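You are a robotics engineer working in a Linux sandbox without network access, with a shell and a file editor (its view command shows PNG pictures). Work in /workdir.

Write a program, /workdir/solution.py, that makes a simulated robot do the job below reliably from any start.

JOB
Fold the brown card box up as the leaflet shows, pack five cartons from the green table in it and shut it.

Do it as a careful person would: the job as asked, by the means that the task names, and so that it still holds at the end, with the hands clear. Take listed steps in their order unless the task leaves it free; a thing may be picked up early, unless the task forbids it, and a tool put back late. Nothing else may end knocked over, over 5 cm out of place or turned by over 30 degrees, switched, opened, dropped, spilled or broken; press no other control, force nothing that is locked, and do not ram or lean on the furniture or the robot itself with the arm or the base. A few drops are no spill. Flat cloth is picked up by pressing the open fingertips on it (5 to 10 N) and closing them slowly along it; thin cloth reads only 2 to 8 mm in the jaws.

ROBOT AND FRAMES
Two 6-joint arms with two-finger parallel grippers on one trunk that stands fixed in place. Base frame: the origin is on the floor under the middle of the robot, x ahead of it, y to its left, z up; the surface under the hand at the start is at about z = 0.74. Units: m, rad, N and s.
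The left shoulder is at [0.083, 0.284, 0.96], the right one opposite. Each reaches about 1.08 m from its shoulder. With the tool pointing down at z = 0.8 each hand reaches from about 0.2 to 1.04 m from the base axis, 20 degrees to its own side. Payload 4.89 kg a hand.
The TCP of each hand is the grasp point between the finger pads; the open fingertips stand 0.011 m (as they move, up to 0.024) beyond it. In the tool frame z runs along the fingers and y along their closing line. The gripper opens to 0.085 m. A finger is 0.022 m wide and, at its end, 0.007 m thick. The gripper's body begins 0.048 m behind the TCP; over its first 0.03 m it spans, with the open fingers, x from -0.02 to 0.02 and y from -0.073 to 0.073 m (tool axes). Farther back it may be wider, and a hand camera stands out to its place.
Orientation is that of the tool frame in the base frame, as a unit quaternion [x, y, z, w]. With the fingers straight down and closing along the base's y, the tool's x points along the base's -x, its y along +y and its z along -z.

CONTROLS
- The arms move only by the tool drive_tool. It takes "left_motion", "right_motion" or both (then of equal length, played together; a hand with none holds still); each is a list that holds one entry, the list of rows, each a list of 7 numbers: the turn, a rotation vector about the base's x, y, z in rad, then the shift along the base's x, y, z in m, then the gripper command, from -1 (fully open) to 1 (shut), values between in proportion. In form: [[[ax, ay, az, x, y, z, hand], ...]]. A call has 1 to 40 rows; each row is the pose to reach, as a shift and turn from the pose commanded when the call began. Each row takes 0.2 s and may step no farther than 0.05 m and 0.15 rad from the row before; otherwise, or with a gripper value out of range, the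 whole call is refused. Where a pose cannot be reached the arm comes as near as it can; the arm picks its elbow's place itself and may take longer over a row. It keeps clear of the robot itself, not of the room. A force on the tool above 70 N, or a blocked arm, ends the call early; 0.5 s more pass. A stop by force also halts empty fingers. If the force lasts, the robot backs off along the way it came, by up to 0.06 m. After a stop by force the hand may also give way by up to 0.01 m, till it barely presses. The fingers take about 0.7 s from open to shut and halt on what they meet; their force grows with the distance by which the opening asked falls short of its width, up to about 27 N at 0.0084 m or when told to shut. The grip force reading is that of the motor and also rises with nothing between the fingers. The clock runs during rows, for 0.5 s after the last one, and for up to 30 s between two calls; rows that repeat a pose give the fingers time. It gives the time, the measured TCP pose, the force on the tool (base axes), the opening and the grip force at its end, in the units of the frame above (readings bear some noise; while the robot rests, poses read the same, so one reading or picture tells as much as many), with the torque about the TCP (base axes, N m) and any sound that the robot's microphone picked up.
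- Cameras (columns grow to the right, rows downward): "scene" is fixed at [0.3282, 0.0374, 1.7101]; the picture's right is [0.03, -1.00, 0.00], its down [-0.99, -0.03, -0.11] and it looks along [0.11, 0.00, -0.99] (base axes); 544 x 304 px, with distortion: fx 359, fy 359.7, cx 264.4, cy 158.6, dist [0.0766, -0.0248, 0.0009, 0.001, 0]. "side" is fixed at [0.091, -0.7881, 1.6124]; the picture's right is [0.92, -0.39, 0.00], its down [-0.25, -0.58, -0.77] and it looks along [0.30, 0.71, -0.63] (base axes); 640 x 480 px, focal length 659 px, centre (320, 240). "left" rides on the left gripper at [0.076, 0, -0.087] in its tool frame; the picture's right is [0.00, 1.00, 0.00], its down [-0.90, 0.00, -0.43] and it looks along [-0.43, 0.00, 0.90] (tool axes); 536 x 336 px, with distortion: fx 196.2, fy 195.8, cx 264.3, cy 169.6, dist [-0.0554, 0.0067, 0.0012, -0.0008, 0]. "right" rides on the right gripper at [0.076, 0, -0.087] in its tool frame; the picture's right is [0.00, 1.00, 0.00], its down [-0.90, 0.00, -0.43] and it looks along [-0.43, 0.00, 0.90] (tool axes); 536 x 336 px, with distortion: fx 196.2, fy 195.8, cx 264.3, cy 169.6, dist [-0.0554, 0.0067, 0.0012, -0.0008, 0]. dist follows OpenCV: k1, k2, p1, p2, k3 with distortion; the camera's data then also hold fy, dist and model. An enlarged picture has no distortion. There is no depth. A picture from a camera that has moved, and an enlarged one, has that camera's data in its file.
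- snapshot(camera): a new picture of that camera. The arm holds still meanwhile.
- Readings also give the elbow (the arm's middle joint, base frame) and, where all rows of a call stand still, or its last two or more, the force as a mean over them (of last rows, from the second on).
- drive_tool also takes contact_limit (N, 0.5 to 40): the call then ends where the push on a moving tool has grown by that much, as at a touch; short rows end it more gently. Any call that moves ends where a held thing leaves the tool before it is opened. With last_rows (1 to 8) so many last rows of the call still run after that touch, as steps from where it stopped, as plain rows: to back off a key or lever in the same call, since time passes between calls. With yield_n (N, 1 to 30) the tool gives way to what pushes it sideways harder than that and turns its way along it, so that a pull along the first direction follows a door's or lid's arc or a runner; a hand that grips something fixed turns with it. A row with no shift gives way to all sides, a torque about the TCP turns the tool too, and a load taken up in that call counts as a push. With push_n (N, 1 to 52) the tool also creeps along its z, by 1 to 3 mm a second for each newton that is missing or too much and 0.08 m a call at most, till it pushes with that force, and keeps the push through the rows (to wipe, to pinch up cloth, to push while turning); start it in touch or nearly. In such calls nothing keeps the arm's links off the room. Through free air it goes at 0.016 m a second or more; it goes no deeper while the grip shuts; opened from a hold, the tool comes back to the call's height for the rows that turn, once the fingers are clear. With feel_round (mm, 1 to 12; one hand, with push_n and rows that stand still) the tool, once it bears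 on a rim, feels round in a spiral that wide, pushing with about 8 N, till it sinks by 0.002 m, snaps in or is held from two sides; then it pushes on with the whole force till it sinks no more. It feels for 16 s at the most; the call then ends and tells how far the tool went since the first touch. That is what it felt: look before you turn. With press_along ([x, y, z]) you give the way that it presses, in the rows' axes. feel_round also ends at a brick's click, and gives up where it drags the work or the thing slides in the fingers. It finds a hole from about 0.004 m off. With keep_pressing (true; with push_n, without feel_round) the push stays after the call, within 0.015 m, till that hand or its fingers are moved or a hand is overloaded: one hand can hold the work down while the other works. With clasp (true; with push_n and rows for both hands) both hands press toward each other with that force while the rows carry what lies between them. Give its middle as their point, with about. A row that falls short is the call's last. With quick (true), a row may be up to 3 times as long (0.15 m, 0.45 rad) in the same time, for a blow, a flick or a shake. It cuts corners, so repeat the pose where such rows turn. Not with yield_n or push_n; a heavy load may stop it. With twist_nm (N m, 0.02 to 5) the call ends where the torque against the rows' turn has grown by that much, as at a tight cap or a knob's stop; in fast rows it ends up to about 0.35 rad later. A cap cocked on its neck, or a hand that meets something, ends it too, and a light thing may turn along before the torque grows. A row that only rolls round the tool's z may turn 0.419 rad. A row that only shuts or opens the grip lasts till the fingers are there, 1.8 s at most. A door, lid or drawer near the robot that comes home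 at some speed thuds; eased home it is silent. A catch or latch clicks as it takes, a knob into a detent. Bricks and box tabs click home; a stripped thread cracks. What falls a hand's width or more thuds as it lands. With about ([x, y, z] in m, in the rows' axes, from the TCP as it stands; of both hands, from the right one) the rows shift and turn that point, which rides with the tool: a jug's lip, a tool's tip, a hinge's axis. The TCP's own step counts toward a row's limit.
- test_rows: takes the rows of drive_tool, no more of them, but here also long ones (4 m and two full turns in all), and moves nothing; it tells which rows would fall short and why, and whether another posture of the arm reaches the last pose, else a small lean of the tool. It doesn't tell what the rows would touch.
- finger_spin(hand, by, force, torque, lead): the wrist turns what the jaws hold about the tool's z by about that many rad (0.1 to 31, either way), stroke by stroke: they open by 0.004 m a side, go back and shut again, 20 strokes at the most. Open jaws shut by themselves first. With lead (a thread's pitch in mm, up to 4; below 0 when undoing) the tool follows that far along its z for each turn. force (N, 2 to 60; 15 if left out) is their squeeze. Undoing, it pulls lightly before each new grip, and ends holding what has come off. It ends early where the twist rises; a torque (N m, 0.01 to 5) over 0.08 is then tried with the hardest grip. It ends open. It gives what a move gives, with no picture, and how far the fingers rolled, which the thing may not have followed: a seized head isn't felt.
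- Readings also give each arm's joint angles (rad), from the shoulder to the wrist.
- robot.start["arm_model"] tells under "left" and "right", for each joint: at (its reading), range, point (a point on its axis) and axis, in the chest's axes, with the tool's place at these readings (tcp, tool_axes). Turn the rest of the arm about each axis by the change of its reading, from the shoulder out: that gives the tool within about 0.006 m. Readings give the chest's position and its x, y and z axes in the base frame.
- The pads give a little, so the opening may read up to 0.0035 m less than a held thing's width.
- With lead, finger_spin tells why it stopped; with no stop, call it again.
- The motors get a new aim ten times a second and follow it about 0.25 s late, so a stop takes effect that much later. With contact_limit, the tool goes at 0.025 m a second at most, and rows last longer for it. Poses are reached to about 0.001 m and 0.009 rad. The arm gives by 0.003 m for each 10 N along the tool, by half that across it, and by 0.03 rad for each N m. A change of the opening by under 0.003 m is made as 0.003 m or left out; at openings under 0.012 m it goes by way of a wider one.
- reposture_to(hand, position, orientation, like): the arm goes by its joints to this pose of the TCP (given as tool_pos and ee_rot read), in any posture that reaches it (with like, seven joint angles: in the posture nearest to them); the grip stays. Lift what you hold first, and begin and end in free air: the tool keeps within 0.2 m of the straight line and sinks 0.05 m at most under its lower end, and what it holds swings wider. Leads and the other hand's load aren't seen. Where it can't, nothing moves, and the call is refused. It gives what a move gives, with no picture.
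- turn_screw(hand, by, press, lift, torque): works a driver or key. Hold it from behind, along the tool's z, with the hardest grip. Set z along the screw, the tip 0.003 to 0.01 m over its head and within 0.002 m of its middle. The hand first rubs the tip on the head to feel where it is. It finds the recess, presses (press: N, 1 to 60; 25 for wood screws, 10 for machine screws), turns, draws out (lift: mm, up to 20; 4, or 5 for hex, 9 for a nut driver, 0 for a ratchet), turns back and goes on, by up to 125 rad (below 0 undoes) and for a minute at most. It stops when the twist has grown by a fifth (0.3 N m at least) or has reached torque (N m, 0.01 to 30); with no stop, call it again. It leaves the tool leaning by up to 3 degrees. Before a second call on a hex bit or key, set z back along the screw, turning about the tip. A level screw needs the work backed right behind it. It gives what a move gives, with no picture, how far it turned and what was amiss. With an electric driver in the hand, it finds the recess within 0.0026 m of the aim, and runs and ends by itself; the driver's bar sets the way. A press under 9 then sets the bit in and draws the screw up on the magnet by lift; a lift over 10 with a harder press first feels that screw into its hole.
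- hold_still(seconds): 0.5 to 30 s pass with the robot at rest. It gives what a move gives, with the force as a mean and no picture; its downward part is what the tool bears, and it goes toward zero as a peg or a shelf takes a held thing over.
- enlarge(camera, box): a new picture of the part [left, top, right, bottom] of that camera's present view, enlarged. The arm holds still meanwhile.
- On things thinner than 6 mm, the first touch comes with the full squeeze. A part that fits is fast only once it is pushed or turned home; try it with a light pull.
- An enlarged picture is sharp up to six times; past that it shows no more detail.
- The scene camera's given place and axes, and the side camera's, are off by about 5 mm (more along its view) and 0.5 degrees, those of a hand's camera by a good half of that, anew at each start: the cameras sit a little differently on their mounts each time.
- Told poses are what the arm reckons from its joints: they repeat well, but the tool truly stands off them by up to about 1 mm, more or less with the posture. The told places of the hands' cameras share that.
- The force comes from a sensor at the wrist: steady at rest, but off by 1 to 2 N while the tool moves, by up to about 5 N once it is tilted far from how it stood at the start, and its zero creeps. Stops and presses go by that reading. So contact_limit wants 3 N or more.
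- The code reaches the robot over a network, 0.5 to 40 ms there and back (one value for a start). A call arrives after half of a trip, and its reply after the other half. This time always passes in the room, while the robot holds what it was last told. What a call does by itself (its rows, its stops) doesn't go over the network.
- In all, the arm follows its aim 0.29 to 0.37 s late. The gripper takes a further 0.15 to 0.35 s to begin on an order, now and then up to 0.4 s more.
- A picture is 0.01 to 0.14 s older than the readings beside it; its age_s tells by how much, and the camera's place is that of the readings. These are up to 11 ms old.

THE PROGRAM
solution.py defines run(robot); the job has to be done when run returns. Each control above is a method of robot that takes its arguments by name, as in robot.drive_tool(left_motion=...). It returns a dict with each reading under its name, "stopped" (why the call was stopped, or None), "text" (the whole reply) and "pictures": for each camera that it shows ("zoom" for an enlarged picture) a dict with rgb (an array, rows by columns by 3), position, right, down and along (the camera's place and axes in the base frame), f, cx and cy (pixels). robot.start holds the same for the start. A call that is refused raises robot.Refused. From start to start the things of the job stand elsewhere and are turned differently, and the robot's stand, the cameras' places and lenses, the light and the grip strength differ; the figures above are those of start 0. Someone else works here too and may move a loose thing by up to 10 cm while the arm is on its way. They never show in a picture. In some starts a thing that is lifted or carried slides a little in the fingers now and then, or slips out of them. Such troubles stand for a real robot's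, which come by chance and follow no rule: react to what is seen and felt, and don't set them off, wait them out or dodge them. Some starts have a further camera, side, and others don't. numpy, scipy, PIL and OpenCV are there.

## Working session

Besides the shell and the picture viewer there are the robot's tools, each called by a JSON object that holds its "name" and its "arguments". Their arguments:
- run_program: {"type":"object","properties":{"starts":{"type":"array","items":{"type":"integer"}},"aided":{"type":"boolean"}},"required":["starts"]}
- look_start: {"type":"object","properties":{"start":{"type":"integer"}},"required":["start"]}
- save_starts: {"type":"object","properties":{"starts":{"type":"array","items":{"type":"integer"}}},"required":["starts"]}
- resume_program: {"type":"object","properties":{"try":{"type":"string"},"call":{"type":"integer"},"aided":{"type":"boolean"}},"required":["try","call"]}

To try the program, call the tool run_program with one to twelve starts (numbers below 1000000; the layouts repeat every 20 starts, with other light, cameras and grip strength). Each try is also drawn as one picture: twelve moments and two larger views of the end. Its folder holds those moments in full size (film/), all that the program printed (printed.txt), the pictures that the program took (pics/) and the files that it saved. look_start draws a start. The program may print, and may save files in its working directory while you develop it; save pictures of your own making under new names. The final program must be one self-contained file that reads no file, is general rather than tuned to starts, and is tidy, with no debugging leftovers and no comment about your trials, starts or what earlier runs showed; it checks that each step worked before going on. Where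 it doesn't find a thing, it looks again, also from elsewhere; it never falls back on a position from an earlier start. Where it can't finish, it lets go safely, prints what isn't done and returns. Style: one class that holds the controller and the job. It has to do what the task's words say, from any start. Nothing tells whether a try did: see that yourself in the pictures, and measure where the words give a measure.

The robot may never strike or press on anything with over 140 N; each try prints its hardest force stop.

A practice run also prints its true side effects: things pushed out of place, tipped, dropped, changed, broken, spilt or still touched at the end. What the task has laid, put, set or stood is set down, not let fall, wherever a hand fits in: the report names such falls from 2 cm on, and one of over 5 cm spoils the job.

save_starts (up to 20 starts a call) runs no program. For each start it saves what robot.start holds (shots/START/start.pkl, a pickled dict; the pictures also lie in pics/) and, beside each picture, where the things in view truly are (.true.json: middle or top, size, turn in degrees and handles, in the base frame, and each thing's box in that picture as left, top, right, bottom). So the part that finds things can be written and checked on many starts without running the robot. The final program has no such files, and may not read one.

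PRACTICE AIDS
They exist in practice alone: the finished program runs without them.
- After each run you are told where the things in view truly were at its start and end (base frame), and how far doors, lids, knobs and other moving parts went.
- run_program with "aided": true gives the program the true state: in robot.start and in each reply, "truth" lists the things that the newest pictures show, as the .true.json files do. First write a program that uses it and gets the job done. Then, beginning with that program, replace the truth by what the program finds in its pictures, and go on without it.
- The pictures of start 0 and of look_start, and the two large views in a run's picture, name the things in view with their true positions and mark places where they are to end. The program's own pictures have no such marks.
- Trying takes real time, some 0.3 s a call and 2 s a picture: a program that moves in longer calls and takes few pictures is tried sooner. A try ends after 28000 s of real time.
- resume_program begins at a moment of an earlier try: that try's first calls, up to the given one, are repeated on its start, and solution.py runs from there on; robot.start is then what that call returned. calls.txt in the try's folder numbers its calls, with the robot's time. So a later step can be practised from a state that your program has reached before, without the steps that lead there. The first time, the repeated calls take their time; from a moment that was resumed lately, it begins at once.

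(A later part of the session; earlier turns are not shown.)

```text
truly, at the start (base frame, m): brown card box middle [0.523, 0.098, 0.741], turned -122.0 degrees; carton middle [0.664, -0.145, 0.751], turned -7.0 degrees; brown card box inside top [0.525, 0.097, 0.743], turned -122.0 degrees; carton middle [0.611, 0.396, 0.751], turned -34.0 degrees; carton middle [0.433, 0.273, 0.751], turned 26.0 degrees; carton middle [0.712, 0.212, 0.751], turned -6.0 degrees; carton middle [0.668, -0.217, 0.751], turned -12.0 degrees; brown card box right lid wing middle [0.596, -0.074, 0.741], turned to 0.0 degrees (shut 90.0, open 0.0); brown card box right back ear middle [0.526, -0.043, 0.741], turned to 0.0 degrees (shut 90.0, open 0.0); brown card box right side middle [0.461, -0.003, 0.741], turned to 0.0 degrees (shut 90.0, open 0.0); brown card box lid middle [0.65, 0.02, 0.741], turned to -0.0 degrees (shut 90.0, open 0.0); brown card box back wall middle [0.589, 0.057, 0.741], turned to -0.0 degrees (shut 90.0, open 0.0); brown card box lid flap middle [0.708, -0.016, 0.741], turned to 0.0 degrees (shut 90.0, open 0.0); brown card box left front ear middle [0.518, 0.241, 0.741], turned to -0.0 degrees (shut 90.0, open 0.0); brown card box right front ear middle [0.393, 0.039, 0.741], turned to -0.0 degrees (shut 90.0, open 0.0); brown card box left side middle [0.586, 0.199, 0.741], turned to 0.0 degrees (shut 90.0, open 0.0)
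truly, at the end (base frame, m): brown card box middle [0.523, 0.098, 0.741], turned -122.0 degrees; carton middle [0.663, -0.145, 0.751], turned -7.0 degrees; brown card box inside top [0.525, 0.097, 0.743], turned -122.0 degrees; carton middle [0.611, 0.396, 0.751], turned -34.0 degrees; carton middle [0.433, 0.273, 0.751], turned 26.0 degrees; carton middle [0.712, 0.212, 0.751], turned -6.0 degrees; carton middle [0.668, -0.217, 0.751], turned -12.0 degrees; brown card box left front ear middle [0.518, 0.241, 0.741], turned to -0.0 degrees (shut 90.0, open 0.0); brown card box inner wall middle [0.414, 0.166, 0.741], turned to -0.0 degrees (shut 90.0, open 0.0); brown card box wall top middle [0.436, 0.152, 0.741], turned to -0.0 degrees (shut 90.0, open 0.0); brown card box left side middle [0.586, 0.199, 0.741], turned to 0.0 degrees (shut 90.0, open 0.0); brown card box front wall middle [0.458, 0.139, 0.741], turned to -0.0 degrees (shut 90.0, open 0.0); brown card box left back ear middle [0.651, 0.159, 0.741], turned to 0.0 degrees (shut 90.0, open 0.0)
truly, parts that move: brown card box right lid wing turns from 90 (shut) to 0 (open) degrees: 0 at the start, 0 to 0 on the way, 0 at the end; brown card box right back ear turns from 90 (shut) to 0 (open) degrees: 0 at the start, 0 to 0 on the way, 0 at the end; brown card box right side turns from 90 (shut) to 0 (open) degrees: 0 at the start, 0 to 0 on the way, 0 at the end; brown card box lid turns from 90 (shut) to 0 (open) degrees: -0 at the start, -0 to -0 on the way, -0 at the end; brown card box back wall turns from 90 (shut) to 0 (open) degrees: -0 at the start, -0 to -0 on the way, -0 at the end; brown card box lid flap turns from 90 (shut) to 0 (open) degrees: 0 at the start, 0 to 0 on the way, 0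 at the end; brown card box left front ear turns from 90 (shut) to 0 (open) degrees: -0 at the start, -0 to -0 on the way, -0 at the end; brown card box right front ear turns from 90 (shut) to 0 (open) degrees: -0 at the start, -0 to -0 on the way, -0 at the end

start 51: the program ran to its end; ended at 124 s after 59 calls; force stops 0; side effects: none; picture: runs/041_start51/film.png
truly, at the start (base frame, m): brown card box middle [0.565, -0.09, 0.741], turned -83.0 degrees; carton middle [0.623, -0.279, 0.751], turned -10.0 degrees; brown card box inside top [0.567, -0.09, 0.743], turned -83.0 degrees; carton middle [0.46, 0.182, 0.751], turned -34.0 degrees; carton middle [0.706, 0.191, 0.751], turned -34.0 degrees; carton middle [0.602, 0.129, 0.751], turned 33.0 degrees; carton middle [0.615, -0.392, 0.751], turned 26.0 degrees; brown card box right side middle [0.58, -0.208, 0.741], turned to 0.0 degrees (shut 90.0, open 0.0); brown card box right front ear middle [0.501, -0.218, 0.741], turned to -0.0 degrees (shut 90.0, open 0.0); brown card box right back ear middle [0.656, -0.199, 0.741], turned to 0.0 degrees (shut 90.0, open 0.0); brown card box left back ear middle [0.626, 0.037, 0.741], turned to 0.0 degrees (shut 90.0, open 0.0); brown card box front wall middle [0.488, -0.1, 0.741], turned to -0.0 degrees (shut 90.0, open 0.0); brown card box left lid wing middle [0.702, 0.036, 0.741], turned to 0.0 degrees (shut 90.0, open 0.0); brown card box wall top middle [0.463, -0.103, 0.741], turned to -0.0 degrees (shut 90.0, open 0.0); brown card box right lid wing middle [0.729, -0.178, 0.741], turned to 0.0 degrees (shut 90.0, open 0.0); brown card box back wall middle [0.642, -0.08, 0.741], turned to -0.0 degrees (shut 90.0, open 0.0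)
truly, at the end (base frame, m): brown card box middle [0.565, -0.09, 0.741], turned -83.0 degrees; carton middle [0.623, -0.279, 0.751], turned -10.0 degrees; brown card box inside top [0.567, -0.09, 0.743], turned -83.0 degrees; carton middle [0.46, 0.183, 0.751], turned -34.0 degrees; carton middle [0.706, 0.19, 0.751], turned -34.0 degrees; carton middle [0.602, 0.128, 0.751], turned 33.0 degrees; carton middle [0.615, -0.392, 0.751], turned 26.0 degrees; brown card box right front ear middle [0.501, -0.218, 0.741], turned to -0.0 degrees (shut 90.0, open 0.0); brown card box right side middle [0.58, -0.208, 0.741], turned to 0.0 degrees (shut 90.0, open 0.0); brown card box inner wall middle [0.437, -0.107, 0.741], turned to -0.0 degrees (shut 90.0, open 0.0); brown card box right back ear middle [0.656, -0.199, 0.741], turned to 0.0 degrees (shut 90.0, open 0.0); brown card box wall top middle [0.463, -0.103, 0.741], turned to -0.0 degrees (shut 90.0, open 0.0); brown card box front wall middle [0.488, -0.1, 0.741], turned to -0.0 degrees (shut 90.0, open 0.0)
truly, parts that move: brown card box right side turns from 90 (shut) to 0 (open) degrees: 0 at the start, 0 to 0 on the way, 0 at the end; brown card box right front ear turns from 90 (shut) to 0 (open) degrees: -0 at the start, -0 to -0 on the way, -0 at the end; brown card box right back ear turns from 90 (shut) to 0 (open) degrees: 0 at the start, 0 to 0 on the way, 0 at the end; brown card box left back ear turns from 90 (shut) to 0 (open) degrees: 0 at the start, 0 to 0 on the way, 0 at the end; brown card box front wall turns from 90 (shut) to 0 (open) degrees: -0 at the start, -0 to -0 on the way, -0 at the end; brown card box left lid wing turns from 90 (shut) to 0 (open) degrees: 0 at the start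, 0 to 0 on the way, 0 at the end; brown card box wall top turns from 90 (shut) to 0 (open) degrees: -0 at the start, -0 to -0 on the way, -0 at the end; brown card box right lid wing turns from 90 (shut) to 0 (open) degrees: 0 at the start, 0 to 0 on the way, 0 at the end

start 52: the program ran to its end; ended at 118 s after 59 calls; force stops 0; side effects: none; picture: runs/041_start52/film.png
truly, at the start (base frame, m): brown card box middle [0.423, -0.036, 0.741], turned -85.0 degrees; carton middle [0.632, 0.222, 0.751], turned -32.0 degrees; brown card box inside top [0.425, -0.035, 0.743], turned -85.0 degrees; carton middle [0.575, -0.212, 0.751], turned -28.0 degrees; carton middle [0.594, -0.29, 0.751], turned -5.0 degrees; carton middle [0.471, 0.338, 0.751], turned 3.0 degrees; carton middle [0.457, 0.196, 0.751], turned 0.0 degrees; brown card box right lid wing middle [0.584, -0.129, 0.741], turned to 0.0 degrees (shut 90.0, open 0.0); brown card box right back ear middle [0.511, -0.147, 0.741], turned to 0.0 degrees (shut 90.0, open 0.0); brown card box right side middle [0.434, -0.154, 0.741], turned to 0.0 degrees (shut 90.0, open 0.0); brown card box lid middle [0.572, -0.022, 0.741], turned to -0.0 degrees (shut 90.0, open 0.0); brown card box lid flap middle [0.639, -0.016, 0.741], turned to -0.0 degrees (shut 90.0, open 0.0); brown card box back wall middle [0.5, -0.029, 0.741], turned to -0.0 degrees (shut 90.0, open 0.0); brown card box right front ear middle [0.355, -0.161, 0.741], turned to -0.0 degrees (shut 90.0, open 0.0); box leaflet middle [0.811, 0.05, 0.873], turned -96.0 degrees; brown card box left lid wing middle [0.565, 0.086, 0.741], turned to 0.0 degrees (shut 90.0, open 0.0)
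truly, at the end (base frame, m): brown card box middle [0.423, -0.036, 0.741], turned -85.0 degrees; carton middle [0.633, 0.223, 0.751], turned -32.0 degrees; brown card box inside top [0.425, -0.035, 0.743], turned -85.0 degrees; carton middle [0.575, -0.213, 0.751], turned -28.0 degrees; carton middle [0.594, -0.29, 0.751], turned -5.0 degrees; carton middle [0.471, 0.339, 0.751], turned 3.0 degrees; carton middle [0.457, 0.197, 0.751], turned 0.0 degrees; brown card box right front ear middle [0.355, -0.161, 0.741], turned to -0.0 degrees (shut 90.0, open 0.0); brown card box right side middle [0.434, -0.154, 0.741], turned to 0.0 degrees (shut 90.0, open 0.0); brown card box right back ear middle [0.511, -0.147, 0.741], turned to 0.0 degrees (shut 90.0, open 0.0); brown card box right lid wing middle [0.584, -0.129, 0.741], turned to 0.0 degrees (shut 90.0, open 0.0); brown card box left back ear middle [0.489, 0.09, 0.741], turned to 0.0 degrees (shut 90.0, open 0.0); brown card box left side middle [0.412, 0.083, 0.741], turned to 0.0 degrees (shut 90.0, open 0.0); brown card box left front ear middle [0.333, 0.076, 0.741], turned to -0.0 degrees (shut 90.0, open 0.0)
truly, parts that move: brown card box right lid wing turns from 90 (shut) to 0 (open) degrees: 0 at the start, 0 to 0 on the way, 0 at the end; brown card box right back ear turns from 90 (shut) to 0 (open) degrees: 0 at the start, 0 to 0 on the way, 0 at the end; brown card box right side turns from 90 (shut) to 0 (open) degrees: 0 at the start, 0 to 0 on the way, 0 at the end; brown card box lid turns from 90 (shut) to 0 (open) degrees: -0 at the start, -0 to -0 on the way, -0 at the end; brown card box lid flap turns from 90 (shut) to 0 (open) degrees: -0 at the start, -0 to -0 on the way, -0 at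 the end; brown card box back wall turns from 90 (shut) to 0 (open) degrees: -0 at the start, -0 to -0 on the way, -0 at the end; brown card box right front ear turns from 90 (shut) to 0 (open) degrees: -0 at the start, -0 to -0 on the way, -0 at the end; brown card box left lid wing turns from 90 (shut) to 0 (open) degrees: 0 at the start, 0 to 0 on the way, 0 at the end
```

```bash
cd /workdir && ls && cat mk2.sh && wc -l parts/*.py
```

```text
__pycache__
col0.py
core.py
dev.py
e1.py
e10.py
e11.py
e12.py
e13.py
e14.py
e15.py
e16.py
e2.py
e3.py
e4.py
e5.py
e6.py
e7.py
e8.py
e9.py
ed.py
geo0.py
lg
lib.py
m1.png
m2.png
mk.sh
mk2.sh
mk3.py
mont.py
off.py
ops.py
ortho.npy
ortho0.py
ot1.py
ot2.py
ot3.py
ot4.py
ot5.py
ot6.py
parts
pics
runs
shots
solution.py
start0
top0.py
vt1.py
vt2.py
vt3.py
x1.py
x2.py
#!/bin/bash
cat parts/p*.py "$@" > solution.py && python3 -m py_compile solution.py
   97 parts/p0_head.py
  198 parts/p1_motion.py
  231 parts/p2_vision.py
  116 parts/p3_look.py
  307 parts/p4_fold.py
  256 parts/p5_job.py
 1205 total
```

```bash
cd /workdir && cat parts/p0_head.py parts/p1_motion.py
```

```text
"""Fold a flat card box, pack five cartons in it and shut it.

Lengths are in mm and fold angles in degrees. The box frame (a, v, z) has its origin on the table under the
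middle of the box's floor; a runs along the box and v toward its lid.
"""
import re

import cv2
import numpy as np
from scipy.optimize import least_squares
from scipy.spatial.distance import cdist
from scipy.spatial.transform import Rotation

HANDS = ('left', 'right')
A, V, UP = np.eye(3)
TOOL_DOWN = Rotation.from_quat([0, 1, 0, 0])
CARD = 2.8
MID = CARD / 2
CARTON = np.array([80., 23., 23.])
# Where along the box each carton is set down, with room for the fingers, and where it is then slid to.
SLOTS = ((-62, -62), (-24, -24), (14.5, 0), (38.5, 23.5), (62, 62))
# Outline of the shut fingers' end: (half width across the pads, half thickness, height over the tip).
FINGER_END = np.array([(6.5, 5.8, 0), (9.7, 5.8, 1.3), (11, 5.8, 4.5), (7, 10.8, 6.5), (7, 12.8, 11.5)])


def sind(angle):
    return np.sin(np.radians(angle))


def cosd(angle):
    return np.cos(np.radians(angle))


def wrap(angle, period=2 * np.pi):
    return (angle + period / 2) % period - period / 2


def unit(vector):
    return vector / np.linalg.norm(vector)


def yawed(angle):
    return Rotation.from_euler('z', angle)


def other(hand):
    return HANDS[hand == 'left']


def tip_reach(opening):
    """How far the fingertips stand beyond the TCP at this jaw opening."""
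    return np.sqrt(57.2 ** 2 - (opening / 2 - 6) ** 2) - 33


def blank_panels():
    """Name: (parent, direction away from the parent, place of the crease, convex outlines in the flat blank)."""
    def both(*points):
        return [*points, *[(-a, v) for a, v in points[::-1]]]

    tabs = [[(k * 36, -148), (k * 71, -148), (k * 69, -151.6), (k * 38, -151.6)] for k in (1, -1)]
    panels = {
        'floor': (None, V, 0, [both((96.5, -54.6), (96.5, 54.5))]),
        'front': ('floor', -V, 54.6, [both((98, -100), (98, -54.6))]),
        'top': ('front', -V, 100, [both((94, -106.4), (94, -100))]),
        'inner': ('top', -V, 106.4, [both((91, -148.6), (91, -106.4)), *tabs]),
        'back': ('floor', V, 54.5, [both((96.5, 54.5), (96.5, 99.6))]),
        'lid': ('back', V, 99.6, [both((92.5, 99.6), (92.5, 198.5))]),
        'flap': ('lid', V, 198.5, [both((87, 198.5), (75.5, 236))]),
    }
    wing = [(92.2, 192.5), (129, 178), (129, 147.5), (122, 133), (114, 121), (107, 113), (100, 108), (92.2, 106.5)]
    for k in (1, -1):
        side = [(96.5, -51.5), (141.5, -51.5), (141.5, 51.5), (96.5, 51.5)]
        panels['side', k] = ('floor', k * A, 96.5, [[(k * a, v) for a, v in side]])
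        panels['wing', k] = ('lid', k * A, 92.2, [[(k * a, v) for a, v in wing]])
        for j, end in ((-1, 109), (1, 104.5)):
            ear = [(100, 51.1), (139.7, 51.1), (139.7, end - 20), (130, end), (100, end)]
            panels['ear', k, j] = (('side', k), j * V, 51.1, [[(k * a, j * v) for a, v in ear]])
    return panels


def prism(outline, height):
    return np.array([(a, v, z) for z in (0, height) for a, v in outline], float)


PANELS = blank_panels()
SIDES, EARS, WINGS = ([name for name in PANELS if name[0] == kind] for kind in ('side', 'ear', 'wing'))
PLATES = [(name, prism(outline, CARD)) for name, panel in PANELS.items() for outline in panel[3]]
CARTON_SOLID = prism(np.array([(1, 1), (-1, 1), (-1, -1), (1, -1)]) * CARTON[:2] / 2, CARTON[2])


class Failed(Exception):
    """A step did not go as planned."""


class BoxPacker:
    """The controller, the vision and the job. A pose is (TCP position, rotation, jaw opening)."""

    def __init__(self, robot):
        self.robot = robot
        self.reply = robot.start
        self.goal = {hand: (*self.measured(hand), min(85., self.opening(hand))) for hand in HANDS}
        self.aim = dict(self.goal)
        self.heard = ''
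        self.carrier = None
        self.mount = {camera: np.zeros(6) for camera in ('scene', *HANDS)}
        self.cast = {camera: np.float32([68, 85, 60]) for camera in self.mount}
        self.table = 740.
        self.front_edge = np.inf
        self.ends = self.table_y = self.back_limit = self.work_place = None
        self.place = np.array([500., 0., 0.])
        self.fold = {}
        self.springy = set()
        self.cartons = []
        self.packed = []

    # ------------------------------------------------------------------ readings and frames

    def measured(self, hand):
        return np.array(self.reply[hand + '_tool_pos']) * 1e3, Rotation.from_quat(self.reply[hand + '_ee_rot'])

    def opening(self, hand):
        return self.reply[hand + '_gripper_width'] * 1e3

    def force(self, hand):
        """The force on a hand, in the box's axes."""
        return yawed(-self.place[2]).apply(self.reply[hand + '_wrist_force'])

    def tip_height(self, hand):
        position, rotation = self.measured(hand)
        return position[2] + rotation.apply(UP)[2] * tip_reach(self.opening(hand)) - self.table

    def way(self, direction):
        """A direction of the box frame in the base frame."""
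        return yawed(self.place[2]).apply(direction)

    def in_box_frame(self, place):
        """Where a place (x, y, yaw) on the table lies as seen from the box."""
        return np.r_[yawed(-self.place[2]).apply([*(place - self.place)[:2], 0])[:2], place[2] - self.place[2]]

    def hand_on(self, side):
        return 'left' if self.way(side)[1] > 0 else 'right'

    @staticmethod
    def arm_heading(hand, position):
        """The heading of the arm's plane with the tool at this position."""
        side = 1 if hand == 'left' else -1
        reach = position[:2] - [60, 420 * side]
        return np.arctan2(reach[1], reach[0]) + side * np.arcsin(min(1, 134 / np.linalg.norm(reach)))

    def tilt_and_heading(self, hand, pose):
        """A tool rotation as its tilt from upright and a heading that keeps within the wrist's range."""
        shaft = -pose[1].apply(UP)
        axis = np.cross(UP, shaft)
        size = np.linalg.norm(axis)
        tilt = axis / max(size, 1e-9) * np.arctan2(size, shaft[2])
        nose = -(Rotation.from_rotvec(-tilt) * pose[1]).apply(A)
        arm = self.arm_heading(hand, pose[0])
        return np.r_[tilt, arm + wrap(np.arctan2(nose[1], nose[0]) - arm)]

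    def wrist_roll(self, hand, pose):
        return abs(self.tilt_and_heading(hand, pose)[3] - self.arm_heading(hand, pose[0]))

    # ------------------------------------------------------------------ poses

    def tool(self, camera_side, lean_side=V, lean=0.):
        """The rotation with the hand's camera toward one side of the box and the wrist leaning toward a side."""
        side = self.way(camera_side)
        upright = yawed(np.arctan2(side[1], side[0]) - np.pi) * TOOL_DOWN
        return Rotation.from_rotvec(np.cross(UP, self.way(lean_side)) * np.radians(lean)) * upright

    def leaning(self, hand, side, lean):
        """The rotation whose jaws close toward a side and that leans that way, with the least wrist roll."""
        return min((self.tool(k * np.cross(side, UP), side, lean) for k in (1, -1)),
                   key=lambda rotation: self.wrist_roll(hand, self.at(40 * V, rotation)))

    def at(self, point, rotation, opening=0., finger=None):
        """The pose with the middle of the fingertips, or the pad of the finger on that side, at a point."""
        across = 0 if finger is None else np.sign(rotation.apply(V) @ self.way(finger)) * opening / 2
        tip = self.placed(np.asarray(point, float), self.place)
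        return tip - rotation.apply([0, across, tip_reach(opening)]), rotation, opening

    def touching(self, point, normal, rotation, opening=0., finger=None):
        """The pose in which the fingers' end, centred over a point of a face, just touches that face."""
        x, y, z = rotation.inv().apply(self.way(normal))
        return self.at(point + normal * max(FINGER_END @ [abs(x), abs(y), z]), rotation, opening, finger)

    def upright(self, place, height, opening):
        """The pose with the fingertips straight down at a height over a place (x, y, heading) on the table."""
        return np.r_[place[:2], self.table + height + tip_reach(opening)], yawed(place[2]) * TOOL_DOWN, opening

    def shifted(self, hand, shift, opening=None):
        position, rotation, present = self.goal[hand]
        return position + self.way(shift), rotation, present if opening is None else opening

    def lookout(self, hand, ahead=0.):
        return self.upright((420 + ahead, 450 if hand == 'left' else -450, 0), 220, 85)

    @staticmethod
    def carried(pose, start, end):
        """A pose as it goes along with a thing from one place on the table to another."""
        turn = yawed(end[2] - start[2])
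        return turn.apply(pose[0] - [*start[:2], 0]) + [*end[:2], 0], turn * pose[1], pose[2]

    # ------------------------------------------------------------------ motion

    def rows_through(self, ways, step):
        """For each hand, the poses of the rows that lead through its waypoints, in step with the other hand."""
        rows = {hand: [self.goal[hand]] for hand in ways}
        for i in range(max(map(len, ways.values()))):
            legs = {hand: (rows[hand][-1], way[min(i, len(way) - 1)]) for hand, way in ways.items()}
            turns = {hand: [self.tilt_and_heading(hand, pose) for pose in leg] for hand, leg in legs.items()}
            count = int(np.ceil(max(0.5, *[np.linalg.norm(b[0] - a[0]) / step for a, b in legs.values()],
                                    *[np.linalg.norm(b - a) / 0.13 for a, b in turns.values()]) - 1e-6))
            for hand, (first, last) in legs.items():
                for t in np.arange(1, count + 1) / count:
                    turn = turns[hand][0] * (1 - t) + turns[hand][1] * t
                    rotation = Rotation.from_rotvec(turn[:3]) * yawed(turn[3]) * TOOL_DOWN
                    rows[hand].append((first[0] * (1 - t) + last[0] * t, rotation, last[2]))
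        return {hand: poses[1:] for hand, poses in rows.items()}

    def drive(self, rows, **options):
        """One drive call through up to 40 poses a hand."""
        def row(hand, pose):
            turn = (pose[1] * self.aim[hand][1].inv()).as_rotvec()
            return [*map(float, turn), *map(float, (pose[0] - self.aim[hand][0]) / 1e3), float(1 - pose[2] / 42.5)]

        try:
            self.reply = self.robot.drive_tool(
                **{hand + '_motion': [[row(hand, pose) for pose in poses]] for hand, poses in rows.items()}, **options)
        except self.robot.Refused as refusal:
            raise Failed(f'a move was refused: {refusal}') from None
        self.heard += self.reply['text']
        for hand, poses in rows.items():
            self.aim[hand] = self.goal[hand] = poses[-1]

    def go(self, ways, step=40., wait=0., **options):
        """Move hands through their waypoints, at most step mm a row, and rest there for wait seconds."""
        rows = self.rows_through({hand: way if isinstance(way, list) else [way] for hand, way in ways.items()}, step)
        rows = {hand: poses + poses[-1:] * round(wait / 0.2) for hand, poses in rows.items()}
        while count := min(40, *map(len, rows.values())):
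            pressing = {hand: [self.goal[hand]] * count for hand in HANDS if self.aim[hand] is not self.goal[hand]}
            self.drive({**pressing, **{hand: poses[:count] for hand, poses in rows.items()}}, **options)
            stop = self.reply['stopped']
            if stop and 'left the tool' in stop and not self.carrier:
                count = int(re.search(r'row (\d+)', stop).group(1))
                self.aim = {hand: (*self.measured(hand), self.goal[hand][2]) for hand in HANDS}
            elif stop or 'out of reach' in self.reply['text']:
                self.take_stand()
                if stop and 'contact_limit' in options and 'left the tool' not in stop:
                    return
                raise Failed(stop or 'a pose is out of reach')
            rows = {hand: poses[count:] for hand, poses in rows.items()}

    def take_stand(self):
        """Go on from where the hands really are."""
        self.goal = {hand: (*self.measured(hand), self.goal[hand][2]) for hand in HANDS}
        self.aim = dict(self.goal)

    def rest(self, seconds):
        self.reply = self.robot.hold_still(seconds=seconds)

    def hover(self, poses, height=110.):
        """Rise, cross at a height that clears the box, and stop above the poses with the jaws set."""
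        def raised(pose):
            return np.r_[pose[0][:2], max(pose[0][2], self.table + height + tip_reach(0))], *pose[1:]

        height = max(height, np.vstack(self.box_plates(self.fold))[:, 2].max() + 22)
        jaws_move = any(abs(pose[2] - self.goal[hand][2]) > 10 for hand, pose in poses.items())
        self.go({hand: [raised(self.goal[hand]), raised(pose)] for hand, pose in poses.items()}, wait=0.4 + 0.4 * jaws_move)

    def descend(self, poses):
        """Come straight down to the poses; fails at a touch."""
        self.go({hand: [(np.r_[pose[0][:2], self.goal[hand][0][2]], *pose[1:]), pose] for hand, pose in poses.items()},
                step=10, contact_limit=8)
        if self.reply['stopped']:
            raise Failed('a hand met something on its way down')

    def press(self, hand, depth):
        """Hold the card down: the arm's give makes the force, and its sideways part is taken off again."""
        free = self.force(hand)
        self.go({hand: self.shifted(hand, -depth * UP)}, step=4)
        push = self.force(hand) - free
        if push[2] < 12:
            raise Failed('the hand found nothing to hold down')
        self.go({hand: self.shifted(hand, push * [0.3, 0.3, 0])})

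    def release(self, hand):
        self.go({hand: self.shifted(hand, 22 * UP)}, step=5)

    def retreat(self):
        """Let go of any card and lift both hands clear."""
        self.go({hand: self.shifted(hand, 3 * UP, max(self.goal[hand][2], 12)) for hand in HANDS}, wait=1)
        self.go({hand: self.shifted(hand, UP * max(0, 150 - self.tip_height(hand))) for hand in HANDS}, step=15, wait=1)
        self.take_stand()
```

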